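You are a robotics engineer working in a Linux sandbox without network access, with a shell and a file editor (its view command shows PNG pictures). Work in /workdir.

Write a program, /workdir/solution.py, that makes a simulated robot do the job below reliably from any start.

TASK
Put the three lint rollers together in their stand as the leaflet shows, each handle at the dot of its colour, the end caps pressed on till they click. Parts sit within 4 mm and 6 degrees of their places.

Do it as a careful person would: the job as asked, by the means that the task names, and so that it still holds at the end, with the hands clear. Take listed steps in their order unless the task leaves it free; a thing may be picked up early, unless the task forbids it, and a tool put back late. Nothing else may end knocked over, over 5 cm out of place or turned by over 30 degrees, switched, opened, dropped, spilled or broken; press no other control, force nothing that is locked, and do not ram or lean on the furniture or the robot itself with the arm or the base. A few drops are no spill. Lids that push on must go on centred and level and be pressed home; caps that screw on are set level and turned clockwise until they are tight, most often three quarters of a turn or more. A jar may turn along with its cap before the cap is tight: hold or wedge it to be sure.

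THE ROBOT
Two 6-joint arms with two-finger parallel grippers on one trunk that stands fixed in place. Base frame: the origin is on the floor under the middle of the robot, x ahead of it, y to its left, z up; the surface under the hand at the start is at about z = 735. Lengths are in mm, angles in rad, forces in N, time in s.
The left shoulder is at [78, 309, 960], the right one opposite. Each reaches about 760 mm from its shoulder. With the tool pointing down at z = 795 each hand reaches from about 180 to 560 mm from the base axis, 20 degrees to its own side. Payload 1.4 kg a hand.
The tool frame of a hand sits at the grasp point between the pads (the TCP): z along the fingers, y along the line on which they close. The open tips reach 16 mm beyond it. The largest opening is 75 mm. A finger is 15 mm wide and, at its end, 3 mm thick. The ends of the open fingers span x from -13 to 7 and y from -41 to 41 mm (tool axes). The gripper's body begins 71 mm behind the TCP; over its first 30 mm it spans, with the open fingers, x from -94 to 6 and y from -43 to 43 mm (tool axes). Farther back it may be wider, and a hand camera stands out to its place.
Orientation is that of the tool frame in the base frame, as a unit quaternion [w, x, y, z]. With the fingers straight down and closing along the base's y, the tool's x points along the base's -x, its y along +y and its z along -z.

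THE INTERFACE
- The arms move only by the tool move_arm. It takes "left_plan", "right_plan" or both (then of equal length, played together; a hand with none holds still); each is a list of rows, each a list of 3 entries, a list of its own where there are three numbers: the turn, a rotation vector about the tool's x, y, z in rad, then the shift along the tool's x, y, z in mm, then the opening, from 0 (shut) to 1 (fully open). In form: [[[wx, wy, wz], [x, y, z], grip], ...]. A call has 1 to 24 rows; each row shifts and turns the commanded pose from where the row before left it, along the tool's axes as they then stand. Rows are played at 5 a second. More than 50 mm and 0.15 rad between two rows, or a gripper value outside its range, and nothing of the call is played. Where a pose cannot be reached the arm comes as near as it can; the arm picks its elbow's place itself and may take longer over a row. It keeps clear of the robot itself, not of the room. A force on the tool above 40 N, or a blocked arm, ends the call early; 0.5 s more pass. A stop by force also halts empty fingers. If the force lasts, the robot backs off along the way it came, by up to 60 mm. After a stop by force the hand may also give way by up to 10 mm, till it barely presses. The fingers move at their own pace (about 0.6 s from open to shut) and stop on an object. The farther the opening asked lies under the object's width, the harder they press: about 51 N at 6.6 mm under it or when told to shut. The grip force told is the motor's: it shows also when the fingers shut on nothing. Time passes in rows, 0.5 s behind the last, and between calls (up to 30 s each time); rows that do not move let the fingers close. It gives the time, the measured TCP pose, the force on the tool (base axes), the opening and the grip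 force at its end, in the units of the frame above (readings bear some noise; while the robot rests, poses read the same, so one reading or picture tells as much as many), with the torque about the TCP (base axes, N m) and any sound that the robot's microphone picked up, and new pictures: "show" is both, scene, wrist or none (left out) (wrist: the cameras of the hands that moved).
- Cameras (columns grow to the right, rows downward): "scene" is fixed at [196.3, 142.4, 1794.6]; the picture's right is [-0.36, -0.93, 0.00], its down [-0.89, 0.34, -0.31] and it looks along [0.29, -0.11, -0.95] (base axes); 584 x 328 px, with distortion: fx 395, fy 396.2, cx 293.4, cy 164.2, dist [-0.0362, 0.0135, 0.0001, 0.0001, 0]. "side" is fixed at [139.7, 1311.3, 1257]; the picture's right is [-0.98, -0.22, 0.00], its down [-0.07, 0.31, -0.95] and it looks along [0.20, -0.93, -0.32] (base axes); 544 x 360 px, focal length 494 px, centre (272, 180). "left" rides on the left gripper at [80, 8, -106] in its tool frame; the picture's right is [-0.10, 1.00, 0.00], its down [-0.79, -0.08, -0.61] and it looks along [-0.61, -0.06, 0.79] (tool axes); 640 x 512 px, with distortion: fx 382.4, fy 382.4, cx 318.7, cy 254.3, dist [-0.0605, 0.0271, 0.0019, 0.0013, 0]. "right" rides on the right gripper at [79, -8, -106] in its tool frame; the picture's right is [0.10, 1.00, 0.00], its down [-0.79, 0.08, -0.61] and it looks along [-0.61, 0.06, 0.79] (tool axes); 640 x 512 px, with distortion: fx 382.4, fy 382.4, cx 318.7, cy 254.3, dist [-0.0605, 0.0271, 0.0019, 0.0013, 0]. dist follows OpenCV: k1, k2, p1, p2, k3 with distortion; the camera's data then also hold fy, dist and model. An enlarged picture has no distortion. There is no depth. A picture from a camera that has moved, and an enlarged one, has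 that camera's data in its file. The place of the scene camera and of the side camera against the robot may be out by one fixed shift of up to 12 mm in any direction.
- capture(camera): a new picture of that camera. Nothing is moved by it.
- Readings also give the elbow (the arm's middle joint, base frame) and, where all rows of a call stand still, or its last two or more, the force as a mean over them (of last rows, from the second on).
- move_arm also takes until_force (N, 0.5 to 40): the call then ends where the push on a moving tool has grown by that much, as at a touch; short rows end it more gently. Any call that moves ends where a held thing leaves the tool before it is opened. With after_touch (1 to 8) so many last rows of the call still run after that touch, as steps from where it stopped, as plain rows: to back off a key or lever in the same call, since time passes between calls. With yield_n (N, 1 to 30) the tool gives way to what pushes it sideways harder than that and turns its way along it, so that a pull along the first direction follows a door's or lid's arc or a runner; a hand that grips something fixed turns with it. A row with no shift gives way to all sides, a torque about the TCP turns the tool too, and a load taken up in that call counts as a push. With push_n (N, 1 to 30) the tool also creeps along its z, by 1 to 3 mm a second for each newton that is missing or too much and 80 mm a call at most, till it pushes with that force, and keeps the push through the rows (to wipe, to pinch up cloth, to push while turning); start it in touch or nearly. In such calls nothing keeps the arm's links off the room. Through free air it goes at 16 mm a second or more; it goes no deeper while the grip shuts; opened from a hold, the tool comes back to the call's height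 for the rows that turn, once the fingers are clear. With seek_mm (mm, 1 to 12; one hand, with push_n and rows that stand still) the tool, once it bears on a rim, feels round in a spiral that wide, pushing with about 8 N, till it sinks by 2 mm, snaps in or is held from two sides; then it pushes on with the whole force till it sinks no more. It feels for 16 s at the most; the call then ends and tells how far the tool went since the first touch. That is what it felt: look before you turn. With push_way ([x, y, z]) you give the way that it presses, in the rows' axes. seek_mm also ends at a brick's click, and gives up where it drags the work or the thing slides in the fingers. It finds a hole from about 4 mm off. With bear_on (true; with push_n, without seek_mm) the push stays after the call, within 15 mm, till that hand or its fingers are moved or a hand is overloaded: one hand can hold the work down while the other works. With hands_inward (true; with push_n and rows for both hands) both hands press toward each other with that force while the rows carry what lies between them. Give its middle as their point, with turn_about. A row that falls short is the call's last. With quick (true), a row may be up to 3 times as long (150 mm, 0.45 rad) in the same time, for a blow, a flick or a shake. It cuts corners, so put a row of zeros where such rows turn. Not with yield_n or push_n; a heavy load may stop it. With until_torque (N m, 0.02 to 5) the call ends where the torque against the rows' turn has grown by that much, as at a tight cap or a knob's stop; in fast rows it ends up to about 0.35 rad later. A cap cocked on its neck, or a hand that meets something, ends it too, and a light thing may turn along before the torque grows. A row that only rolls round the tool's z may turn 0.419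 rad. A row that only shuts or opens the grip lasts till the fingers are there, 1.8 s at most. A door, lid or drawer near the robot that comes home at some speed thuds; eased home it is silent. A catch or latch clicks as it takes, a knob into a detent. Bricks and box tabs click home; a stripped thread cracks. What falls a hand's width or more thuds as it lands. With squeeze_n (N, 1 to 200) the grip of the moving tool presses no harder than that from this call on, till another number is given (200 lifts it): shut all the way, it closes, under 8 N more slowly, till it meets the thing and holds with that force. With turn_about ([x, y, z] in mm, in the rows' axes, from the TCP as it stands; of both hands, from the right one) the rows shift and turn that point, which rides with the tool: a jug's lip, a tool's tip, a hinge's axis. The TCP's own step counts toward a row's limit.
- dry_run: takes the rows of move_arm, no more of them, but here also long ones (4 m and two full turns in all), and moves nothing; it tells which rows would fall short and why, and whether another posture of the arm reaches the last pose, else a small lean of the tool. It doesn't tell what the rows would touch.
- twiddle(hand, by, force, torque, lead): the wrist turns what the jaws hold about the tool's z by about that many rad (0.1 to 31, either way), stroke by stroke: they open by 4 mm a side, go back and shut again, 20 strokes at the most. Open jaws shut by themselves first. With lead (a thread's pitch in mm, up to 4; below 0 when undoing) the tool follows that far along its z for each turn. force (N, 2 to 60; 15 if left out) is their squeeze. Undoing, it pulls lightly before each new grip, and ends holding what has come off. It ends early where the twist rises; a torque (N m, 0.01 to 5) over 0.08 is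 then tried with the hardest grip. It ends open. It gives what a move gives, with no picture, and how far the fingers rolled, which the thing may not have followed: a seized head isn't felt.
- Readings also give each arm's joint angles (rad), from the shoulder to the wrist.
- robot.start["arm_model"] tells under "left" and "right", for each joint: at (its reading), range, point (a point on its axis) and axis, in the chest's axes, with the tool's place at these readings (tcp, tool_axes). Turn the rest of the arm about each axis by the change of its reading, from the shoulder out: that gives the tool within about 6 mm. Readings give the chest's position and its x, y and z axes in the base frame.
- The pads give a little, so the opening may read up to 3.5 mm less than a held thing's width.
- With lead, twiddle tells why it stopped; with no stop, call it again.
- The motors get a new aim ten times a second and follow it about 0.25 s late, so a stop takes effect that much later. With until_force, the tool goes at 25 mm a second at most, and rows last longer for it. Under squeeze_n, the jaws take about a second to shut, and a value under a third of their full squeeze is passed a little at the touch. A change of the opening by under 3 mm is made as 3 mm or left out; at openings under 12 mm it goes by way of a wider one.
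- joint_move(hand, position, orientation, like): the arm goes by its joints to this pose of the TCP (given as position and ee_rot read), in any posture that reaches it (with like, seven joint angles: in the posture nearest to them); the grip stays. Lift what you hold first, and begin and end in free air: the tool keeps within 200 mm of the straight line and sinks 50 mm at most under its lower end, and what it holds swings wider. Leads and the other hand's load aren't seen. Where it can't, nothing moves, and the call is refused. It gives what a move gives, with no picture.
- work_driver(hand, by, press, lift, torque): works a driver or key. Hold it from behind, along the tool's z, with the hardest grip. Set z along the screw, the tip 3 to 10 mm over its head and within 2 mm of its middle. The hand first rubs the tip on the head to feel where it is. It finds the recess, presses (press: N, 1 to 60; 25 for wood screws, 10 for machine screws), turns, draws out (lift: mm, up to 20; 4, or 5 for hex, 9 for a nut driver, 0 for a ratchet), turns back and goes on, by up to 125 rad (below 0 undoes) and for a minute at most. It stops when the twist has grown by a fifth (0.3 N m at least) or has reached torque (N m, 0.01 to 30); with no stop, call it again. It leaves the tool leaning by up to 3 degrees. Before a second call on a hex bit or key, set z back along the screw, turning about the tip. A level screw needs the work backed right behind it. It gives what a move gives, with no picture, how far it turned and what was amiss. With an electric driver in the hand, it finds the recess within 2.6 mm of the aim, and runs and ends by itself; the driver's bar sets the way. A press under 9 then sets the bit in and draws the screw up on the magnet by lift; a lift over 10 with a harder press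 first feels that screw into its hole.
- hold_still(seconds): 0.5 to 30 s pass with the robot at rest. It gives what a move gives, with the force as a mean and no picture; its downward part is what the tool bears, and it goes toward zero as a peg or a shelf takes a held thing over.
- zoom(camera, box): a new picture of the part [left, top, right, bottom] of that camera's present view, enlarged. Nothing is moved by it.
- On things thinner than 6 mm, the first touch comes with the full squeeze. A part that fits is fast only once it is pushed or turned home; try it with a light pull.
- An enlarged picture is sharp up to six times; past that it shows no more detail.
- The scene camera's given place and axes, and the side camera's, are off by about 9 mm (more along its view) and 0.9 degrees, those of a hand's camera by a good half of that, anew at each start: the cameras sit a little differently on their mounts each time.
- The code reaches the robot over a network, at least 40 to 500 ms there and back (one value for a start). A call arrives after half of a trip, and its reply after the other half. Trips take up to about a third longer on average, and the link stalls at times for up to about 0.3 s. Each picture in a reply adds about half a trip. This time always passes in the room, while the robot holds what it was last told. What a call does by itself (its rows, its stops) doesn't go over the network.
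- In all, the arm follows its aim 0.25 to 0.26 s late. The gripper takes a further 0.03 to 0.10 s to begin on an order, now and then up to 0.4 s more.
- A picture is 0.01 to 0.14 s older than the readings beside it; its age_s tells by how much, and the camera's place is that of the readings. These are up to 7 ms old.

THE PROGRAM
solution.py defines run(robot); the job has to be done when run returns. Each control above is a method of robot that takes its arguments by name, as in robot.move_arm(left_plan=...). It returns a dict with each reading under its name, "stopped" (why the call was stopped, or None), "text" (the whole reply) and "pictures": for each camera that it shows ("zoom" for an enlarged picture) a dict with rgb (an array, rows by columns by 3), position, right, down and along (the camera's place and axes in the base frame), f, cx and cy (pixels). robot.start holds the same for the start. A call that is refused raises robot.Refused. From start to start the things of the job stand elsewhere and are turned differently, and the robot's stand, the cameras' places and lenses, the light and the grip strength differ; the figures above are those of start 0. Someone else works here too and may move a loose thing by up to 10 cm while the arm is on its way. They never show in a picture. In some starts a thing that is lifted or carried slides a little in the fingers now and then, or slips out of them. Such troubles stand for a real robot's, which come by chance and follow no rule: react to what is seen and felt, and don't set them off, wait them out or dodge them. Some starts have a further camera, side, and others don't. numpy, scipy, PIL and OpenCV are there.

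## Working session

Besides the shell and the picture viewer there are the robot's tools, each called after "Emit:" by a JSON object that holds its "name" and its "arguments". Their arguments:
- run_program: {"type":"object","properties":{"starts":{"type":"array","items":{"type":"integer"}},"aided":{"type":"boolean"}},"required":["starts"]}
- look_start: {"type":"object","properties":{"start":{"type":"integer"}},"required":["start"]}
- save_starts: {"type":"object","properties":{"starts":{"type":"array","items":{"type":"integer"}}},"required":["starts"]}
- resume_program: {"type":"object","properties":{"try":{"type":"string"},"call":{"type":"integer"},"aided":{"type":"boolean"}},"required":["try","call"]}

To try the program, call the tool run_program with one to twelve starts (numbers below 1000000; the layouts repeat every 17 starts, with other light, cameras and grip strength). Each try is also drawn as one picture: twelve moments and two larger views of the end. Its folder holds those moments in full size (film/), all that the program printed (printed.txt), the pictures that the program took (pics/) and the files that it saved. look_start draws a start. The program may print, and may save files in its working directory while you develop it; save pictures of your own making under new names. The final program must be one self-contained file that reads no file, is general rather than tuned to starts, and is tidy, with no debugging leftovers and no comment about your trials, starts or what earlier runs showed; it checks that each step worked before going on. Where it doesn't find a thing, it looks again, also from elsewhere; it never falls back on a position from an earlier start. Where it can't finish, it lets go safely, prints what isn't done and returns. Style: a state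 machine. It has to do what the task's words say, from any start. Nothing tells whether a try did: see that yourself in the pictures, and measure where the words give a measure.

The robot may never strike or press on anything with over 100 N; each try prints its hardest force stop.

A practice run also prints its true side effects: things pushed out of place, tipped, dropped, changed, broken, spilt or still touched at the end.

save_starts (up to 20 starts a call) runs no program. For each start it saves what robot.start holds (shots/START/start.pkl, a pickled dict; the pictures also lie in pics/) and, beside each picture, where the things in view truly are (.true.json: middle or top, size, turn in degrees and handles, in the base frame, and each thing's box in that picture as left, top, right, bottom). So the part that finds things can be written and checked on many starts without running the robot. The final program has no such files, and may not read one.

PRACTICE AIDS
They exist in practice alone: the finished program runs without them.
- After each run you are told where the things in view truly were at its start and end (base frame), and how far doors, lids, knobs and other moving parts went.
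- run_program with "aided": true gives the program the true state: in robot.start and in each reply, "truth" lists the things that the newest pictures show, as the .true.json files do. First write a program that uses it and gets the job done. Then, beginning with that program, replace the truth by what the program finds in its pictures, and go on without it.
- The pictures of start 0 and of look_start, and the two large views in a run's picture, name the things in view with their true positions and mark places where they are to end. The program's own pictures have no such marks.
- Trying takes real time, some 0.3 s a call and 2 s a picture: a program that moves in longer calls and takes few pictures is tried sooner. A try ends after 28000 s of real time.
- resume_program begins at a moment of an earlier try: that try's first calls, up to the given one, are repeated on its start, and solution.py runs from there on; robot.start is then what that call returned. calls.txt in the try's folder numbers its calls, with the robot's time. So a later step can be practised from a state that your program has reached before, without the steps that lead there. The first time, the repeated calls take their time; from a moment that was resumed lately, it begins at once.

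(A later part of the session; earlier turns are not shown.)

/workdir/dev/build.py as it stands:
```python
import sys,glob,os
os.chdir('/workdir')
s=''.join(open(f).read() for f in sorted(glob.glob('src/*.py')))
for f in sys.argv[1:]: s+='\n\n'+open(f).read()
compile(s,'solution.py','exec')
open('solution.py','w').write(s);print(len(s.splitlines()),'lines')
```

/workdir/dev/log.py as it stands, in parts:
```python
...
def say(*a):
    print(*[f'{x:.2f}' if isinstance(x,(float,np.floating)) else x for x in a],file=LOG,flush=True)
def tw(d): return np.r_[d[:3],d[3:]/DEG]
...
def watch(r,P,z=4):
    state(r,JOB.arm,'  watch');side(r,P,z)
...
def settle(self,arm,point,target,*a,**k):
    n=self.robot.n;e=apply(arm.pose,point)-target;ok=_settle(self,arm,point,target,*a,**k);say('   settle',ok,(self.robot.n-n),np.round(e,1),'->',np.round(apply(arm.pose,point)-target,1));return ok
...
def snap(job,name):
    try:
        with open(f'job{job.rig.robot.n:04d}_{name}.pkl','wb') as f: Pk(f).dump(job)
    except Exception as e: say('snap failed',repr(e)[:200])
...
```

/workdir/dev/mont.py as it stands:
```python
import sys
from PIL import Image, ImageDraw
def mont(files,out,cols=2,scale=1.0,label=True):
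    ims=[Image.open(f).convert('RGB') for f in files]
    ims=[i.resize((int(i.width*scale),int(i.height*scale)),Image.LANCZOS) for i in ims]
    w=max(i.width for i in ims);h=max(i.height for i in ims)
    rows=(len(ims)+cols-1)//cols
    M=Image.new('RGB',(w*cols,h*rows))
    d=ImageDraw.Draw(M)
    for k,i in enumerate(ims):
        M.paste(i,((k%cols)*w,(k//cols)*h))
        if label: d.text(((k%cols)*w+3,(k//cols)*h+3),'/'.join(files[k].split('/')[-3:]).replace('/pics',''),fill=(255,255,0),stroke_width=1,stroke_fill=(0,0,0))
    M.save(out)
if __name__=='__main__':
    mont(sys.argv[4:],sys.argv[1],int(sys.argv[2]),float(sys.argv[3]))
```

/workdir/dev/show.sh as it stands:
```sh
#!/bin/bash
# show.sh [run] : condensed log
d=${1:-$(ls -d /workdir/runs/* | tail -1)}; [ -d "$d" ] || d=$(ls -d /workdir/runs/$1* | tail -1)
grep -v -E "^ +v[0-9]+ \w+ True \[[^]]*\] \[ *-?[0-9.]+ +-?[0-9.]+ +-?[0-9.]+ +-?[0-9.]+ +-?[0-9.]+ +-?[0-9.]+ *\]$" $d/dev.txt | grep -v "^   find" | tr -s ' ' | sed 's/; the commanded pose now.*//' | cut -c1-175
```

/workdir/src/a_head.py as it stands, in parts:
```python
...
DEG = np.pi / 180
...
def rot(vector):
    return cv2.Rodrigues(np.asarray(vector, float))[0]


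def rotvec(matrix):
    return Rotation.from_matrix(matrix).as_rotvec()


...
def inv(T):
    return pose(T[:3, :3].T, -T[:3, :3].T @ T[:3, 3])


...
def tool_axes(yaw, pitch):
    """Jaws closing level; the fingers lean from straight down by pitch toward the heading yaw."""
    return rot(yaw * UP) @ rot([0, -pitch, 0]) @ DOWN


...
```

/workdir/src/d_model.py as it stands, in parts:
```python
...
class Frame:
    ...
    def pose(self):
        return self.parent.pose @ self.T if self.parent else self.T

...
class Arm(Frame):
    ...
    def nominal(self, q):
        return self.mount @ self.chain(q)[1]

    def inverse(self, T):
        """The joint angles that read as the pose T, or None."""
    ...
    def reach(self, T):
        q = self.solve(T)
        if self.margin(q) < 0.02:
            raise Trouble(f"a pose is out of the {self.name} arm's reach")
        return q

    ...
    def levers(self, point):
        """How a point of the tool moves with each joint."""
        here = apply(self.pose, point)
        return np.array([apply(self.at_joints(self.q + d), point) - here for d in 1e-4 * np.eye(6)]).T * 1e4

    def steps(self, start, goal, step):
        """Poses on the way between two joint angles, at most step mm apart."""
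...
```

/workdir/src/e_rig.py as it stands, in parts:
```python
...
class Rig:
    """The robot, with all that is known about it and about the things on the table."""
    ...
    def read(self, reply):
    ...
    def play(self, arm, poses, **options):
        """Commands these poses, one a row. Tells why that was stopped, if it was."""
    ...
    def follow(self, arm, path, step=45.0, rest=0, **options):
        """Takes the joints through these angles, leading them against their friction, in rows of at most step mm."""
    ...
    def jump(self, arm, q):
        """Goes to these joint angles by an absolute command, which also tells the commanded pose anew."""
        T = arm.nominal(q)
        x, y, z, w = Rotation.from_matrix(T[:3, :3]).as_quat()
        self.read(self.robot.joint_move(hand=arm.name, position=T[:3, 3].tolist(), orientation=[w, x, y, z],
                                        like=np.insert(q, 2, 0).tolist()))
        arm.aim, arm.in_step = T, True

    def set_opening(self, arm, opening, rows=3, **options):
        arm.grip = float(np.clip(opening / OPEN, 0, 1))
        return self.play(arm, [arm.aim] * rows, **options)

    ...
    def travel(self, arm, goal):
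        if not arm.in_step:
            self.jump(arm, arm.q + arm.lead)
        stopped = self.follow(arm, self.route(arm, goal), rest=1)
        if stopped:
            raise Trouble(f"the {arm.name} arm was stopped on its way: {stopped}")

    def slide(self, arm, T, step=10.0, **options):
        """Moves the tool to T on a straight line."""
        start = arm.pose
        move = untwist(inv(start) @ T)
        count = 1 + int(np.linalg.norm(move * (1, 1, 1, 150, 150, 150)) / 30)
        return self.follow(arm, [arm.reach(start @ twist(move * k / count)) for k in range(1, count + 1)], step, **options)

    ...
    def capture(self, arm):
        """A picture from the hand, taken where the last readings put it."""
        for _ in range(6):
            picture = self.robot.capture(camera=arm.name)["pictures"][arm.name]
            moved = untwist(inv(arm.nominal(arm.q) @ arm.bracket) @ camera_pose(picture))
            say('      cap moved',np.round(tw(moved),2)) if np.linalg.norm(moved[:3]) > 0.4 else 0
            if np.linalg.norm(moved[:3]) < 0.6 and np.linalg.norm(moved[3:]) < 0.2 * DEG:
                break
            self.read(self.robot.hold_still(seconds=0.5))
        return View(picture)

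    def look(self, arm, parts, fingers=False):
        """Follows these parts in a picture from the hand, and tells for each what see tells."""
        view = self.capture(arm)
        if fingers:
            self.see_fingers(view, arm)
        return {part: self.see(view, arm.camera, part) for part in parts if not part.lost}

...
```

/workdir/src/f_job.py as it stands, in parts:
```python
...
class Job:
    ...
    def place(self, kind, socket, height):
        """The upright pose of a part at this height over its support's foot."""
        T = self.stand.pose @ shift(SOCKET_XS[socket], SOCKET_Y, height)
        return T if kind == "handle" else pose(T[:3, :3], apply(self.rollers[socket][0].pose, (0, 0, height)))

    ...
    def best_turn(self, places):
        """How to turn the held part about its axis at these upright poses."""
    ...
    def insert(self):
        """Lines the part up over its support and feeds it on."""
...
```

```bash
cd /workdir; bash dev/show.sh 020 | cut -c1-170 | tail -60; ls runs/020_start0 | tail -30 | tr '\n' ' '
```

```text
#314 t416.9 SEAT refill2 l [540. 153. 943.] p22 o 35.60 g 13.30 F [-1.5 0.6 -0.6] | in hand [-2.8 0.3 1.2] a25 tilt 3.1 off [ 1. -0.7] h149.8
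#315 t420.4 watch l [538. 154. 879.] p25 o 36.60 g 11.30 F [ 3. -0.5 2.2] | in hand [-2.8 0.3 1.2] a25 tilt 0.3 off [ 2.1 -0.5] h85.6
#318 t424.1 CHECK refill2 l [524. 171. 932.] p26 o 54.50 g 0.10 F [ 1.3 -0.7 0.3] 
#320 t425.8 CHOOSE refill2 l [465. 174. 998.] p21 o 54.50 g 0.10 F [-0.9 -0.1 -1.3] 
#320 t425.8 FETCH refill0 l [465. 174. 998.] p21 o 54.50 g 0.10 F [-0.9 -0.1 -1.3] 
 cap moved [-0.5 -0.04 -0.34 0.08 0.01 -0.05]
 cap moved [-0.59 -0.1 -0.29 0.08 0.01 -0.05]
 cap moved [-0.48 -0.11 -0.29 0.08 0.01 -0.05]
 cap moved [-0.42 0.07 -0.37 0.04 -0.02 0.01]
 settle True 0 [-1.6 1.5 0.6] -> [-1.6 1.5 0.6]
 cap moved [-0.62 -0.25 -0.39 0.07 -0. -0.09]
 cap moved [-0.61 -0.21 -0.37 0.07 -0. -0.09]
 cap moved [-0.59 -0.21 -0.33 0.07 0. -0.08]
 cap moved [-0.56 -0.2 -0.28 0.07 0.01 -0.08]
 cap moved [-0.61 -0.23 -0.28 0.08 0. -0.08]
 cap moved [-0.57 -0.2 -0.19 0.07 0. -0.07]
 v343 refill0 True [127 0.78 u0.50 s3] [127 0.78 u0.51 s0] [ 0.1 -0.4 -0.3 0. -0. 6. ]
#344 t448.6 LIFT refill0 l [ 372. -155. 787.] p35 o 37.00 g 8.00 F [ 0.8 -0.9 1.6] | in hand [-1.7 0. 3. ] a35 tilt 0.1
 cap moved [-0.49 0.16 -0.71 0.05 -0.01 -0.04]
 cap moved [-0.36 -0.17 -0.91 0.04 0.03 -0.07]
 cap moved [-0.35 -0.34 -0.7 0.04 0. -0.07]
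 cap moved [-0.49 -0.3 -0.51 0.04 0.02 -0.06]
 cap moved [-0.49 -0.22 -0.5 0.04 0.02 -0.05]
 cap moved [-0.63 -0.3 -0.64 0.06 0.02 -0.08]
#357 t457.3 INSERT refill0 l [ 373. -157. 819.] p35 o 37.00 g 7.90 F [ 0.4 0.6 -1.3] | in hand [-1.9 -0. 2.9] a35 tilt 0.3
 cap moved [ 0.27 -0.27 -0.66 0.13 -0.05 -0.01]
 cap moved [ 0. -0.17 -0.43 0.14 0.07 -0.03]
 settle False 10 [0.2 0.9 6.6] -> [ 3.1 -0.4 11.1]
#375 t481.9 watch l [527. 223. 965.] p34 o 37.00 g 8.00 F [ 0.2 -0.1 -0.7] | in hand [-1.9 0.1 2.9] a35 tilt 1.2 off [ 3.1 -0.3] h171.1
#377 t484.2 watch l [527. 224. 940.] p31 o 37.00 g 8.10 F [-1.5 0.1 -2.1] | in hand [-1.9 0.1 2.9] a35 tilt 4.4 off [0.2 0.5] h145.6
#378 t484.2 SEAT refill0 l [527. 224. 940.] p31 o 37.00 g 8.10 F [-1.5 0.1 -2.1] | in hand [-1.9 0.1 2.9] a35 tilt 4.4 off [0.2 0.5] h145.6
#379 t487.7 watch l [529. 223. 879.] p36 o 37.50 g 10.10 F [1.4 0.4 5.1] | in hand [-1.9 0.1 2.9] a35 tilt 0.9 off [ 7.6 -1.3] h85.6
#382 t491.2 CHECK refill0 l [497. 227. 926.] p37 o 53.60 g 0.10 F [0.8 1. 0.1] 
 cap moved [-0.03 -0.16 -0.45 0.08 0.03 -0.05]
 v384 refill2 True [132 0.84 u0.40 s0] [138 0.88 u0.58 s2] [-0.4 -0.7 -1.5 0.8 -0.5 0.1]
 v384 handle1 True [27 0.90 u0.32 s1] [26 0.90 u0.18 s1] [ 0.4 -0.2 0.1 -0.1 -0.1 -0.2]
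#384 t493.2 CHOOSE refill0 l [463. 174. 997.] p20 o 53.60 g 0.00 F [-3.2 1.4 -1. ] 
#384 t493.2 FETCH cap0 l [463. 174. 997.] p20 o 53.60 g 0.00 F [-3.2 1.4 -1. ] 
 cap moved [-0.25 -0.06 -0.6 0.11 -0. 0.04]
 cap moved [-0.11 -0.13 -0.67 0.1 0.03 0.01]
 cap moved [-0.07 -0.1 -0.78 0.1 0.04 0.01]
 cap moved [-0.16 -0.14 -0.75 0.11 0.03 0.01]
 cap moved [-0.15 -0.2 -0.58 0.04 -0.02 -0.05]
 cap moved [-0.06 -0.25 -0.59 0.05 -0.02 -0.05]
 cap moved [-0.26 -0.43 -0.77 0.07 0.04 -0.07]
 cap moved [-0.21 -0.44 -0.69 0.07 0.04 -0.07]
 cap moved [-0.19 -0.43 -0.62 0.07 0.04 -0.07]
 cap moved [-0.25 -0.25 -0.81 0.05 0.05 -0.05]
 cap moved [-0.23 -0.24 -0.74 0.05 0.05 -0.05]
 cap moved [-0.19 -0.24 -0.62 0.05 0.04 -0.04]
 settle True 2 [-1.2 1.8 0.9] -> [ 1.6 -0.4 0.3]
 cap moved [-0.16 -0.37 -0.5 0.05 0.03 -0.05]
 cap moved [ 0.03 -0.43 -0.39 0.04 -0.05 0.03]
#417 t524.1 LIFT cap0 l [434. 98. 753.] p35 o 35.00 g 29.00 F [-0.7 -0.3 -0.5] | in hand [ 1.3 0. 10.9] a35 tilt 0.2
 cap moved [-0.26 -0.33 -0.62 0.04 0.02 -0.07]
 cap moved [-0.25 -0.21 -0.54 0.03 0.02 -0.06]
 cap moved [-0.31 -0.19 -0.59 0.03 0.02 -0.06]
 cap moved [-0.24 -0.42 -0.51 0.05 0.01 -0.08]
 cap moved [-0.24 -0.34 -0.43 0.05 0.01 -0.08]
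END real 180.03
v0300.jpg v0300.pkl v0306.jpg v0306.pkl v0320.jpg v0320.pkl v0326.jpg v0326.pkl v0330.jpg v0330.pkl v0343.jpg v0343.pkl v0357.jpg v0357.pkl v0359.jpg v0359.pkl v0363.jpg v0363.pkl v0365.jpg v0365.pkl v0384.jpg v0384.pkl v0397.jpg v0397.pkl v0410.jpg v0410.pkl v0416.jpg v0416.pkl v0427.jpg v0427.pkl 
```

```bash
cd /workdir; python3 - <<'EOF'
def sub(path,a,b,n=1):
    s=open(path).read();assert s.count(a)>=1,(path,a);open(path,'w').write(s.replace(a,b) if n==0 else s.replace(a,b,n))
E='src/e_rig.py'
sub(E,"""            say('      cap moved',np.round(tw(moved),2)) if np.linalg.norm(moved[:3]) > 0.4 else 0
            if np.linalg.norm(moved[:3]) < 0.6 and np.linalg.norm(moved[3:]) < 0.2 * DEG:
                break
""","""            if np.linalg.norm(moved[:3]) < 1.3 and np.linalg.norm(moved[3:]) < 0.25 * DEG:
                break
            say('      cap moved',np.round(tw(moved),2))
""")
EOF
ls runs/020_start0/job*; cat > dev/x7.py <<'EOF'
def jac(a):
    N=a.nominal(a.q)
    return np.array([np.r_[(a.nominal(a.q+e)-N)[:3,3]/1000,rotvec(a.nominal(a.q+e)[:3,:3]@N[:3,:3].T)] for e in 1e-4*np.eye(6)])*1e4
def experiment(job):
    r=job.rig;a=job.arm;part=job.part
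    job.insert();snap(job,'seat')
    K=np.array([80,80,80,16,16,16.])
    foot=part.T[:3,3];q0=a.q.copy();lev=a.levers(foot)/1000
    for F in (0,3,6,9,12,15,18,21,24,27):
        c=q0+a.lead*(np.arange(6)==1)+(a.leads.mean(0))*(np.arange(6)!=1)-lev[2]*F/K
        ps=a.steps(a.inverse(a.aim),c,4);s=r.play(a,ps+ps[-1:]*3);L=r.robot.last
        w=np.r_[L.get('left_mean force',L['left_wrist_force']),L['left_wrist_torque']];dq=a.inverse(a.aim)-a.q
        say('F',F,s,'w',w,'dq',dq/DEG,'K',np.round(-jac(a)@w/dq),[k for k in L if k not in r.robot.start],L.get('sound'))
        watch(r,part.pose[:3,3],6)
    r.look(a,[job.stand]+job.rollers[job.socket]+[part])
    ps=a.steps(a.inverse(a.aim),a.q,4);r.play(a,ps)
    r.set_opening(a,56);watch(r,part.pose[:3,3],6)
EOF
ls runs/020_start0/job0427_insert.pkl && echo /workdir/runs/020_start0/job0427_insert.pkl > tmp/resume; python3 dev/build.py dev/log.py dev/x7.py
```

```text
runs/020_start0/job0274_choose.pkl
runs/020_start0/job0286_insert.pkl
runs/020_start0/job0314_seat.pkl
runs/020_start0/job0318_check.pkl
runs/020_start0/job0320_choose.pkl
runs/020_start0/job0357_insert.pkl
runs/020_start0/job0378_seat.pkl
runs/020_start0/job0382_check.pkl
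runs/020_start0/job0384_choose.pkl
runs/020_start0/job0427_insert.pkl
runs/020_start0/job0427_insert.pkl
1545 lines
```

Emit:
{"name": "resume_program", "arguments": {"try": "020_start0", "call": 427, "aided": true}}

```text
start 0: the program ran to its end; ended at 595 s after 46 calls; force stops 0; side effects: none; picture: runs/021_start0/film.png
truly, at the start (base frame, mm): roller stand middle [540.0, 132.0, 758.0], turned 100.0 degrees; red roller handle middle [515.0, 408.0, 744.0], turned -90.0 degrees; roller spool middle [437.0, 156.0, 774.0], turned 160.0 degrees; sticky refill middle [397.0, -49.0, 772.0], turned -113.0 degrees; yellow roller handle middle [511.0, 469.0, 744.0], turned -86.0 degrees; roller spool middle [403.0, 247.0, 774.0], turned 26.0 degrees; sticky refill middle [356.0, -175.0, 772.0], turned -139.0 degrees; blue roller handle middle [489.0, 329.0, 744.0], turned -80.0 degrees; roller spool middle [485.0, -71.0, 774.0], turned 125.0 degrees; sticky refill middle [651.0, -181.0, 772.0], turned 52.0 degrees; roller end cap middle [428.0, 74.0, 741.0], turned -88.0 degrees; roller end cap middle [356.0, 47.0, 741.0], turned 1.0 degrees; roller end cap middle [562.0, -148.0, 741.0], turned 170.0 degrees; pot lid middle [425.0, -250.0, 740.0], turned -90.0 degrees; bottle cap middle [425.0, -320.0, 747.0], turned -90.0 degrees; pot lid middle [500.0, -250.0, 740.0], turned -90.0 degrees
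truly, at the end (base frame, mm): roller stand middle [540.0, 132.0, 758.0], turned 99.0 degrees; red roller handle middle [541.0, 62.0, 828.0], turned -81.0 degrees; roller spool middle [539.0, 63.0, 865.0], turned 172.0 degrees; sticky refill middle [538.0, 64.0, 866.0], turned -74.0 degrees; yellow roller handle middle [532.0, 131.0, 828.0], turned -79.0 degrees; roller spool middle [532.0, 131.0, 864.0], turned 7.0 degrees; sticky refill middle [520.0, 202.0, 865.0], turned -39.0 degrees; blue roller handle middle [520.0, 202.0, 828.0], turned -80.0 degrees; roller spool middle [519.0, 202.0, 864.0], turned 161.0 degrees; sticky refill middle [533.0, 131.0, 865.0], turned 62.0 degrees; roller end cap middle [577.0, 41.0, 787.0], turned 163.0 degrees; roller end cap middle [356.0, 47.0, 741.0], turned 1.0 degrees; roller end cap middle [562.0, -148.0, 741.0], turned 170.0 degrees; lint roller leaflet middle [723.0, 168.0, 868.0], turned -92.0 degrees; conditioner bottle middle [580.0, -240.0, 774.0], turned -96.0 degrees; toothbrush handle middle [410.0, -610.0, 770.0], turned -90.0 degrees
solution.py:1541: RuntimeWarning: divide by zero encountered in divide
  say('F',F,s,'w',w,'dq',dq/DEG,'K',np.round(-jac(a)@w/dq),[k for k in L if k not in r.robot.start],L.get('sound'))
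```

```bash
cd /workdir; bash dev/show.sh 021 | cut -c1-230 | tail -60; ls runs/021_start0/*.jpg | tr '\n' ' '
```

```text
#427 t530.5 INSERT cap0 l [436. 97. 788.] p35 o 35.00 g 0.10 F [-0.5 -0.3 -0.9] | in hand [ 0.9 -0.1 11.2] a35 tilt 0.4
 v429 refill1 True [87 0.85 u0.39 s1] [85 0.84 u0.21 s0] [-0.3 0. 0.7 0.1 -0. -0.5]
 settle False 10 [ 2.3 -0.4 14.1] -> [ 4.1 -2. 24.1]
#443 t552.3 watch l [553. 83. 954.] p34 o 35.00 g 28.50 F [ 0.2 -0.4 0. ] | in hand [ 1. -0. 11.2] a35 tilt 0.7 off [ 4.1 -2. ] h193.1
#445 t555.2 watch l [556. 82. 930.] p32 o 35.00 g 29.30 F [-5.3 2.8 1. ] | in hand [ 1. -0. 11.2] a35 tilt 3.0 off [ 6.6 -2.4] h169.2
F 0 None w [-3.18 1.77 -0.79 -0.01 0. 0.01] dq [ 0.04 0.02 1.42 -0.57 0.32 -0. ] K [ 175. -1377. -41. 91. -5. 691.] ['left_mean force', 'right_mean force', "left joints allow 
#447 t557.1 watch l [559. 81. 931.] p32 o 35.00 g 28.40 F [-2.6 1.5 -0.1] | in hand [ 1. -0. 11.2] a35 tilt 2.8 off [ 9.1 -3.8] h169.9
F 3 None w [-1.34 0.56 3.63 -0.01 -0.01 -0.03] dq [ 0.11 0.96 2.22 0.93 0.26 -0.01] K [ -40. 112. 23. -2. 9. -186.] ['left_mean force', 'right_mean force', "left joints allow 
#449 t559.4 watch l [561. 81. 930.] p33 o 35.00 g 28.80 F [-0.5 2.1 2.7] | in hand [ 1. -0. 11.2] a35 tilt 2.5 off [10.9 -4. ] h168.9
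F 6 None w [ 0.64 -0.2 6.72 0.01 0.03 0.03] dq [0.09 2.07 2.9 2.07 0.27 0.04] K [ 53. 98. 46. 18. -3. -27.] ['left_mean force', 'right_mean force', "left joints allow a turn a
#451 t561.8 watch l [561. 81. 929.] p33 o 35.00 g 28.70 F [ 1.1 -0.2 7.4] | in hand [ 1. -0. 11.2] a35 tilt 2.5 off [11.3 -4.1] h168.3
F 9 None w [ 1.21 -0.1 10.09 -0.03 0.03 -0.02] dq [0.05 3.23 3.33 3.73 0.24 0.03] K [264. 96. 62. 16. -3. 48.] ['left_mean force', 'right_mean force', "left joints allow a tur
#453 t564.1 watch l [562. 80. 929.] p33 o 35.00 g 28.60 F [ 0.8 -0.4 9.9] | in hand [ 1. -0. 11.2] a35 tilt 2.1 off [12.8 -4.6] h167.5
F 12 None w [ 0.52 -0.63 9.64 -0.01 -0.02 -0.01] dq [0.17 3.97 3.48 5.09 0.42 0.02] K [-66. 74. 55. 11. 11. -0.] ['left_mean force', 'right_mean force', "left joints allow a t
#455 t566.4 watch l [561. 81. 922.] p32 o 35.00 g 28.70 F [ 0.4 -0.5 9.4] | in hand [ 1. -0. 11.2] a35 tilt 2.8 off [11.7 -3.9] h160.5
F 15 None w [-0.3 0.25 11.73 -0.03 -0.08 0.01] dq [0.16 4.73 4.02 7.49 0.46 0.02] K [23. 77. 56. 7. -1. 15.] ['left_mean force', 'right_mean force', "left joints allow a turn 
#457 t568.6 watch l [565. 79. 919.] p33 o 35.00 g 28.10 F [ 0.6 0.8 10.7] | in hand [ 1. -0. 11.2] a35 tilt 2.0 off [16. -5.8] h157.8
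F 18 None w [-0.35 0.2 13.94 -0.13 -0.14 -0.03] dq [0.12 5.74 4.37 9.35 0.42 0.12] K [-7. 76. 62. 8. 11. 5.] ['left_mean force', 'right_mean force', "left joints allow a turn 
#459 t570.9 watch l [567. 78. 916.] p33 o 35.00 g 28.60 F [-0.2 -0.5 12.5] | in hand [ 1. -0. 11.2] a35 tilt 1.7 off [17.8 -6.3] h155.4
 #461 move_arm stopped in row 8 (left hand): the arm was blocked; the commanded pose is now the measured one | stops so far: 1 stopped in row 8 (left hand): the arm was blocke
F 21 stopped in row 8 (left hand): the arm was blocked; the commanded pose is now the measured one w [ 1. -0.21 16.37 -0.03 0. 0.01] dq [-0. 0. -0. 0. 0. -0.] K [-2.74e+15 1.1
#461 t573.7 watch l [579. 73. 921.] p37 o 35.00 g 28.70 F [ 0.8 -0.5 -0.7] | in hand [ 1. -0. 11.2] a35 tilt 1.5
 #463 move_arm None | stops so far: 1
 #464 move_arm stopped in row 20 (left hand): the arm was blocked (hand on something outside); the commanded pose is now the measured one | stops so far: 2 stopped in row 20 (
F 24 stopped in row 20 (left hand): the arm was blocked (hand on something outside); the commanded pose is now the measured one w [ 7.5 -3.95 5.23 -0.05 -0.05 0.01] dq [ 0. -0
#464 t584.5 watch l [569. 75. 864.] p32 o 34.70 g 27.80 F [ 0. 0.9 -0.5] | in hand [ 1. -0. 11.2] a35 tilt 3.0 off [19.5 -8.8] h103.2
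 #466 move_arm stopped in row 24 (left hand): the arm was blocked; the commanded pose is now the measured one | stops so far: 3 stopped in row 24 (left hand): the arm was bloc
F 27 stopped in row 24 (left hand): the arm was blocked; the commanded pose is now the measured one w [ 0.6 -0.6 -0.7 0. -0.03 0.02] dq [-0. 0. -0. -0. 0. -0.] K [ 2.40e+15 -1
#466 t590.6 watch l [569. 76. 859.] p32 o 34.70 g 27.60 F [ 0.6 -0.6 -0.7] | in hand [ 1. -0. 11.2] a35 tilt 3.3 off [19. -8.2] h97.7
 cap moved [-0.26 -0.53 -2.93 0.83 -0.08 -0.05]
 #469 hold_still None | stops so far: 3
 v470 refill1 False [21 0.32 u0.02 s5] [36 0.51 u0.01 s7] [-0.9 0.8 -0.7 -0.7 -1. 0.1]
 #471 move_arm None | stops so far: 3
 #472 move_arm None | stops so far: 3
#472 t594.8 watch l [560. 78. 856.] p30 o 55.70 g 0.10 F [-0.3 -0.2 -0.1] | in hand [ 1. -0. 11.2] a35 tilt 5.4 off [10.1 -5.5] h94.5
END real 197.90
runs/021_start0/s0444.jpg runs/021_start0/s0446.jpg runs/021_start0/s0448.jpg runs/021_start0/s0450.jpg runs/021_start0/s0452.jpg runs/021_start0/s0454.jpg runs/021_start0/s0456.jpg runs/021_start0/s0458.jpg runs/021_start0/s0460.jpg runs/021_start0/s0462.jpg runs/021_start0/s0465.jpg runs/021_start0/s0467.jpg runs/021_start0/s0473.jpg runs/021_start0/v0429.jpg runs/021_start0/v0431.jpg runs/021_start0/v0433.jpg runs/021_start0/v0470.jpg 
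```

```bash
cd /workdir; R=runs/021_start0; python3 dev/mont.py tmp/m.png 3 0.75 $R/v0429.jpg $R/v0433.jpg $R/s0444.jpg $R/s0446.jpg $R/s0454.jpg $R/s0458.jpg
```

```text
(no output)
```

View /workdir/tmp/m.png

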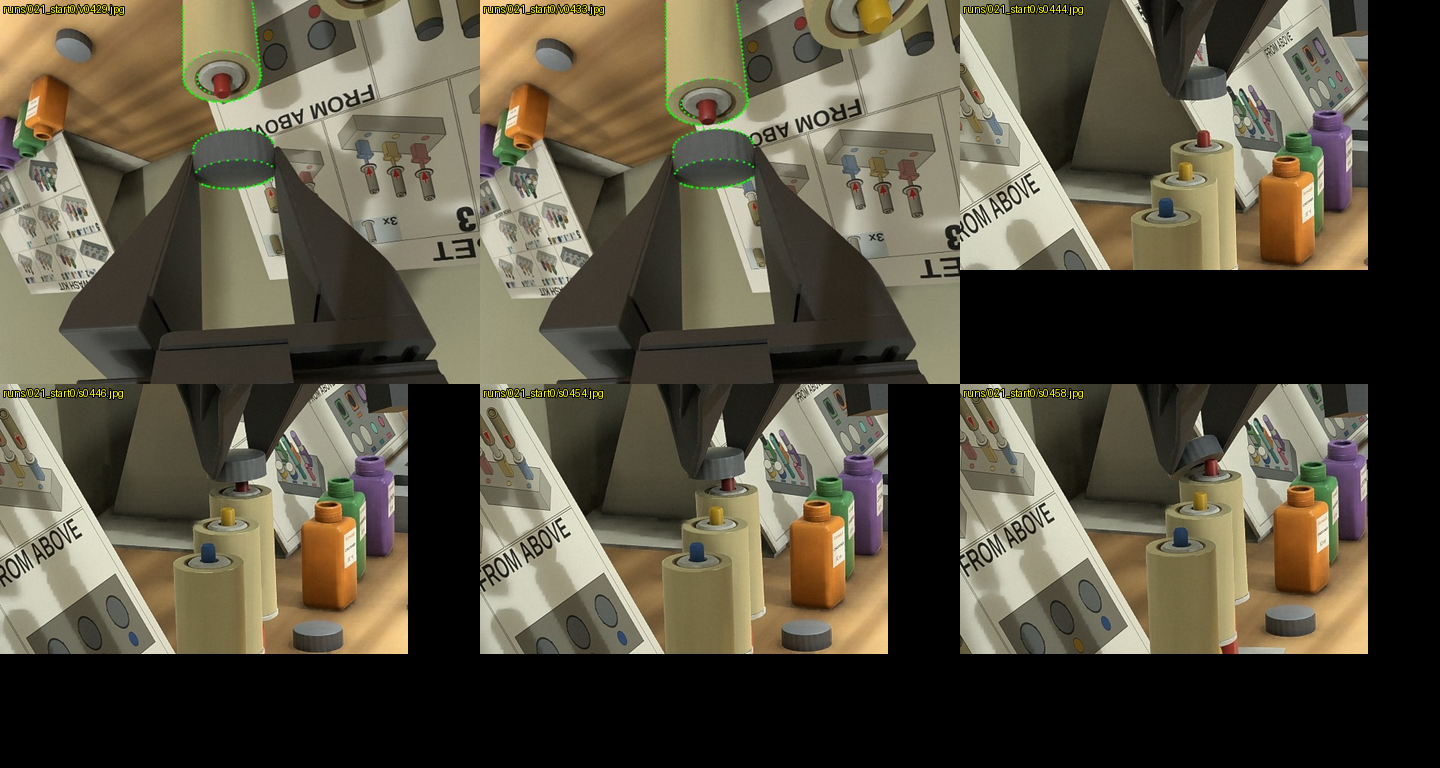

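```bash
cd /workdir; cat > dev/x7.py <<'EOF'
def experiment(job):
    r=job.rig;a=job.arm;part=job.part
    turn=job.best_turn([job.place('cap',0,h) for h in (161,200)])
    tool=lambda h:job.place('cap',0,h)@turn@inv(part.T)
    r.travel(a,a.reach(tool(215)));say('q',a.q,'leads',a.leads/DEG)
    _n=Rig.nudge
    def nudge(self,arm,move,*x,**k):
        q=arm.q.copy();o=_n(self,arm,move,*x,**k);say('  want',(move/DEG)[:5],'err',((arm.q-q-move)/DEG)[:5],'dq',((arm.inverse(arm.aim)-arm.q)/DEG)[:5]);return o
    Rig.nudge=nudge
    for k in range(3):
        r.slide(a,tool(225));r.slide(a,tool(210),step=4)
        r.settle(a,part.T[:3,3],job.place('cap',0,200)[:3,3],(.6,.6,1),True)
    say('leads',a.leads/DEG)
    q=a.inverse(pose(tool_axes(60*DEG,85*DEG)@rot([0,0,0]),(430,560,1020)))
    q=a.inverse(pose(tool_axes(20*DEG,60*DEG),(480,450,1000)));q[4]+=1.0*(1 if a.nominal(q+np.eye(6)[4]*.1)[1,3]>a.nominal(q)[1,3] else -1);q[5]-=0
    r.travel(a,q)
    for roll in (-.9,.9):
        g=q.copy();g[5]+=roll;r.follow(a,[g],rest=2);watch(r,part.pose[:3,3],6);say(part.pose[:3,2])
EOF
python3 dev/build.py dev/log.py dev/x7.py
```

```text
1546 lines
```

Emit:
{"name": "resume_program", "arguments": {"try": "020_start0", "call": 427, "aided": true}}

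```text
start 0: the program ran to its end; ended at 581 s after 32 calls; force stops 0; side effects: roller cap0 is still touched; picture: runs/022_start0/film.png
truly, at the start (base frame, mm): roller stand middle [540.0, 132.0, 758.0], turned 100.0 degrees; red roller handle middle [515.0, 408.0, 744.0], turned -90.0 degrees; roller spool middle [437.0, 156.0, 774.0], turned 160.0 degrees; sticky refill middle [397.0, -49.0, 772.0], turned -113.0 degrees; yellow roller handle middle [511.0, 469.0, 744.0], turned -86.0 degrees; roller spool middle [403.0, 247.0, 774.0], turned 26.0 degrees; sticky refill middle [356.0, -175.0, 772.0], turned -139.0 degrees; blue roller handle middle [489.0, 329.0, 744.0], turned -80.0 degrees; roller spool middle [485.0, -71.0, 774.0], turned 125.0 degrees; sticky refill middle [651.0, -181.0, 772.0], turned 52.0 degrees; roller end cap middle [428.0, 74.0, 741.0], turned -88.0 degrees; roller end cap middle [356.0, 47.0, 741.0], turned 1.0 degrees; roller end cap middle [562.0, -148.0, 741.0], turned 170.0 degrees; pot lid middle [425.0, -250.0, 740.0], turned -90.0 degrees; bottle cap middle [425.0, -320.0, 747.0], turned -90.0 degrees; pot lid middle [500.0, -250.0, 740.0], turned -90.0 degrees
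truly, at the end (base frame, mm): roller stand middle [540.0, 132.0, 758.0], turned 100.0 degrees; red roller handle middle [544.0, 59.0, 828.0], turned -80.0 degrees; roller spool middle [545.0, 59.0, 864.0], turned -178.0 degrees; sticky refill middle [546.0, 59.0, 865.0], turned -61.0 degrees; yellow roller handle middle [532.0, 131.0, 828.0], turned -79.0 degrees; roller spool middle [532.0, 131.0, 864.0], turned 7.0 degrees; sticky refill middle [520.0, 202.0, 865.0], turned -39.0 degrees; blue roller handle middle [520.0, 202.0, 828.0], turned -80.0 degrees; roller spool middle [519.0, 202.0, 864.0], turned 161.0 degrees; sticky refill middle [533.0, 131.0, 865.0], turned 62.0 degrees; roller end cap middle [405.0, 564.0, 1039.0], turned 80.0 degrees; roller end cap middle [356.0, 47.0, 741.0], turned 1.0 degrees; roller end cap middle [562.0, -148.0, 741.0], turned 170.0 degrees; toothbrush handle middle [410.0, -610.0, 770.0], turned -90.0 degrees; lip balm middle [405.0, -680.0, 766.0], turned -90.0 degrees; night cream pot middle [405.0, -463.0, 750.0], turned -90.0 degrees
```

```bash
cd /workdir; cut -c1-200 runs/022_start0/dev.txt | tr -s ' '; R=runs/022_start0; python3 dev/mont.py tmp/m.png 2 1 $R/s*.jpg
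```

```text
q [ 0.44 0.75 0.88 0.95 1.54 -0.07] leads [[ 0.38 0.71 0.32 0.05 0.59 0.35]
 [-0.27 -0.9 -0.55 -0.3 -0.21 -0.35]]
 settle True 0 [ 0.6 -0.1 8.2] -> [ 0.6 -0.1 8.2]
 want [0. 0. 0. 0.36 0.79] err [-0. 0.51 -1.38 0.5 0.13] dq [ 0.05 -0.61 1.26 -0.45 0.46]
 want [ 0. 0. 0. 0.71 -0.13] err [-0.03 0.41 -1.2 0.21 -0.15] dq [ 0.09 -0.5 1.08 -0.34 0.69]
 want [0. 0. 0. 0.77 0. ] err [-0.1 0.42 -1.59 0.32 -0.12] dq [ 0.15 -0.52 1.48 -0.53 0.31]
 want [0. 0. 0. 0.98 0. ] err [ 0.03 0.68 -1.72 0.58 -0.01] dq [ 0.02 -0.78 1.6 -0.89 0.2 ]
 want [0. 0. 0. 0.79 0. ] err [ 0.13 0.09 -0.72 -0.41 0.11] dq [-0.08 -0.19 0.61 -0.11 0.08]
 want [0. 0. 0. 1. 0.16] err [-0.02 0.68 -2.08 0.32 -0.15] dq [ 0.07 -0.78 1.97 -0.69 0.74]
 want [0. 0. 0.64 0.84 0.13] err [-0.07 1.02 -1.52 0.22 -0.26] dq [ 0.12 -1.12 1.85 -0.7 0.9 ]
 want [0. 0. 0. 0.86 0. ] err [-0.03 0.6 -1.63 0.23 -0.11] dq [ 0.08 -0.69 1.66 -0.79 0.37]
 want [0. 0. 0. 1. 0.22] err [ 0.01 0.37 -1.19 -0.27 -0.11] dq [ 0.04 -0.46 1.22 -0.33 0.84]
 want [0. 0. 0.55 0.76 0. ] err [ 0.08 0.62 -1.08 0.03 0.01] dq [-0.03 -0.71 1.69 -0.53 0.27]
 settle False 10 [ 0.4 -3.1 10.7] -> [ 2.4 -2. 21.3]
 want [ 0. 0. 0. 0. -0.35] err [ 0.04 0.49 -1.47 0.68 0.11] dq [ 0.01 -0.59 1.64 -1.09 0.66]
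 want [0. 0. 0. 0.58 0. ] err [ 0.01 0.63 -1.71 0.46 -0.06] dq [ 0.04 -0.73 1.88 -0.98 0.32]
 want [0. 0. 0. 0.92 0. ] err [-0.01 0.6 -1.69 0.06 0. ] dq [ 0.07 -0.7 1.86 -0.66 0.26]
 want [0. 0. 0.63 0.8 0. ] err [ 0.02 0.36 -0.95 -0.01 -0.01] dq [ 0.04 -0.45 1.83 -0.59 0.27]
 want [0. 0. 0. 0.73 0. ] err [-0.03 0.92 -1.91 0.45 0.01] dq [ 0.08 -1.02 2.22 -1.04 0.26]
 want [0. 0. 0.5 0.65 0. ] err [ 0. 0.74 -0.71 0.37 -0. ] dq [ 0.05 -0.83 1.87 -0.97 0.26]
 want [0. 0. 0. 0.14 0. ] err [-0. 0.2 -0.46 -0.07 0. ] dq [ 0.05 -0.3 0.89 -0.53 0.26]
 want [0. 0. 0. 0.43 0. ] err [ 0.01 0.8 -1.6 0.1 0.05] dq [ 0.04 -0.89 2.03 -0.68 0.21]
 want [0. 0. 0.53 0.71 0. ] err [ 0.02 0.69 -0.66 0.31 -0.06] dq [ 0.04 -0.79 2.07 -0.91 0.33]
 want [0. 0. 0. 0.17 0. ] err [ 0.08 0.89 -1.73 0.52 0.07] dq [-0.03 -0.99 2.18 -1.12 0.2 ]
 settle False 10 [0.5 0.9 4.8] -> [ 2.9 -1.3 -0.3]
leads [[ 0.38 0.71 1.45 -0.6 0.73 0.35]
 [-0.27 -0.9 -0.55 -0.3 -0.21 -0.35]]
#456 t577.1 watch l [ 340. 593. 1075.] p75 o 35.00 g 29.40 F [ 0.4 -0.3 -1.2] | in hand [ 0.9 -0.1 11.2] a35 tilt 68.1
[ 0.41 -0.83 0.37]
#458 t580.8 watch l [ 399. 574. 1046.] p75 o 35.00 g 28.70 F [ 0.9 0.1 -0.1] | in hand [ 0.9 -0.1 11.2] a35 tilt 45.4
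[-0.39 -0.6 0.7 ]
END real 47.15
```

View /workdir/tmp/m.png

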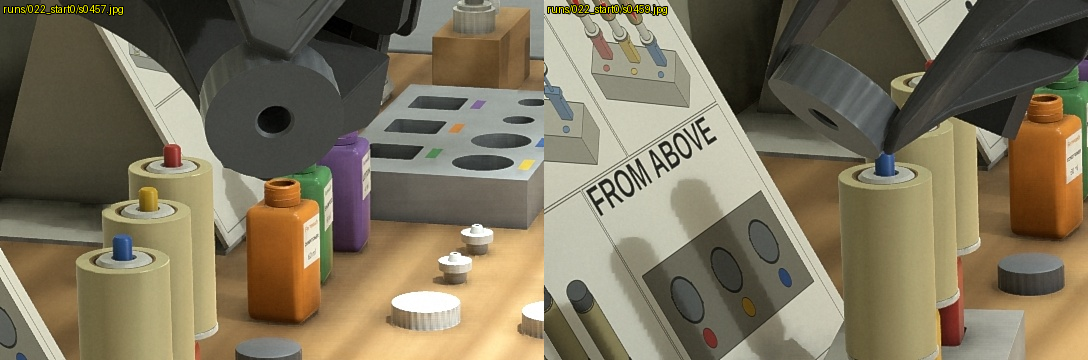

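```bash
cd /workdir; cat > dev/x7.py <<'EOF'
def experiment(job):
    r=job.rig;a=job.arm;part=job.part
    turn=job.best_turn([job.place('cap',0,h) for h in (161,200)])
    tool=lambda h:job.place('cap',0,h)@turn@inv(part.T)
    g=a.reach(tool(235));r.travel(a,g);a.leads=a.LEADS.copy()
    def probe(tag):
        out=[]
        for s in (1,-1):
            c=a.inverse(a.aim);r.play(a,a.steps(c,g+s*2.5*DEG,45)+a.steps(g+s*2.5*DEG,g,6));out.append((a.q-g)/DEG)
        say(tag,'mid',np.mean(out,0),'band',(out[0]-out[1])/2,'mm',(a.nominal(g+np.mean(out,0)*DEG)-a.nominal(g))[:3,3])
    probe('before');probe('before');r.jump(a,g);probe('after');probe('after')
    for k in range(3):
        for i in range(3):
            r.follow(a,[a.inverse(pose(tool_axes(.5,20*DEG),(400,400,900))),g])
        probe('long moves')
    r.jump(a,g);probe('jump')
    for k in range(2):
        for i in range(6): r.nudge(a,np.eye(6)[3]*.01*(-1)**i)
        probe('nudges')
EOF
python3 dev/build.py dev/log.py dev/x7.py
```

```text
1547 lines
```

Emit:
{"name": "resume_program", "arguments": {"try": "020_start0", "call": 427, "aided": true}}

```text
start 0: the program ran to its end; ended at 646 s after 44 calls; force stops 0; side effects: roller cap0 is still touched; picture: runs/023_start0/film.png
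truly, at the start (base frame, mm): roller stand middle [540.0, 132.0, 758.0], turned 100.0 degrees; red roller handle middle [515.0, 408.0, 744.0], turned -90.0 degrees; roller spool middle [437.0, 156.0, 774.0], turned 160.0 degrees; sticky refill middle [397.0, -49.0, 772.0], turned -113.0 degrees; yellow roller handle middle [511.0, 469.0, 744.0], turned -86.0 degrees; roller spool middle [403.0, 247.0, 774.0], turned 26.0 degrees; sticky refill middle [356.0, -175.0, 772.0], turned -139.0 degrees; blue roller handle middle [489.0, 329.0, 744.0], turned -80.0 degrees; roller spool middle [485.0, -71.0, 774.0], turned 125.0 degrees; sticky refill middle [651.0, -181.0, 772.0], turned 52.0 degrees; roller end cap middle [428.0, 74.0, 741.0], turned -88.0 degrees; roller end cap middle [356.0, 47.0, 741.0], turned 1.0 degrees; roller end cap middle [562.0, -148.0, 741.0], turned 170.0 degrees; pot lid middle [425.0, -250.0, 740.0], turned -90.0 degrees; bottle cap middle [425.0, -320.0, 747.0], turned -90.0 degrees; pot lid middle [500.0, -250.0, 740.0], turned -90.0 degrees
truly, at the end (base frame, mm): roller stand middle [540.0, 132.0, 758.0], turned 100.0 degrees; red roller handle middle [544.0, 59.0, 828.0], turned -80.0 degrees; roller spool middle [545.0, 59.0, 864.0], turned -178.0 degrees; sticky refill middle [546.0, 59.0, 865.0], turned -61.0 degrees; yellow roller handle middle [532.0, 131.0, 828.0], turned -79.0 degrees; sticky refill middle [520.0, 202.0, 865.0], turned -39.0 degrees; blue roller handle middle [520.0, 202.0, 828.0], turned -80.0 degrees; roller spool middle [519.0, 202.0, 864.0], turned 161.0 degrees; sticky refill middle [533.0, 131.0, 865.0], turned 62.0 degrees; roller end cap middle [548.0, 61.0, 993.0], turned -57.0 degrees;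 roller end cap middle [356.0, 47.0, 741.0], turned 1.0 degrees; roller end cap middle [562.0, -148.0, 741.0], turned 170.0 degrees; lint roller leaflet middle [723.0, 168.0, 868.0], turned -92.0 degrees; toothbrush handle middle [410.0, -610.0, 770.0], turned -90.0 degrees; lip balm middle [405.0, -680.0, 766.0], turned -90.0 degrees; night cream pot middle [405.0, -463.0, 750.0], turned -90.0 degrees
```

```bash
cd /workdir; cut -c1-200 runs/023_start0/dev.txt | tr -s ' '
```

```text
before mid [-0.07 1.04 -1.45 0.8 -0.12 -0.17] band [ 0.22 0.41 0.67 -0.05 0.49 0.26] mm [ 1.47 -0.21 -2.23]
before mid [ 0.03 1.32 -2.07 1.05 -0.01 -0.03] band [0.32 0.86 0.19 0.22 0.61 0.29] mm [ 1.87 -1.25 -1.55]
after mid [0.08 0.13 0.19 0.13 0.22 0.09] band [ 0.29 0.86 -0.11 0.41 0.44 0.4 ] mm [-0.98 0.25 -2.47]
after mid [-0.05 0.15 0.4 0.08 -0.13 -0.14] band [0.13 0.91 0.42 0.44 0.33 0.4 ] mm [-1.13 0.78 -3.76]
long moves mid [ 0.12 0.38 -0.63 0.55 0.05 -0.03] band [0.27 0.69 0.56 0.1 0.6 0.4 ] mm [-0.64 -0.78 -0.61]
long moves mid [ 0.22 0.56 -1.39 0.44 0.14 0.03] band [ 0.24 0.78 -0.07 0.4 0.35 0.46] mm [ 1.45 -2.51 2.32]
long moves mid [ 0.29 1. -1.52 0.88 0.27 0.09] band [ 0.31 0.52 0.59 -0.03 0.59 0.52] mm [ 0.28 -2.31 -1.55]
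jump mid [ 0.17 0.21 0.36 -0.2 0.17 -0.03] band [ 0.31 1.15 -0.07 0.54 0.72 0.52] mm [-0.59 -0.92 -3.7 ]
nudges mid [ 0.02 0.2 0.1 0.05 0.08 -0.08] band [0.26 0.84 0.31 0.31 0.51 0.46] mm [-0.3 0.24 -2.45]
nudges mid [-0.01 0.1 0.1 -0.09 -0.04 0.03] band [0.11 0.97 0.09 0.59 0.29 0.34] mm [ 0.09 -0.12 -1.31]
END real 111.19
```

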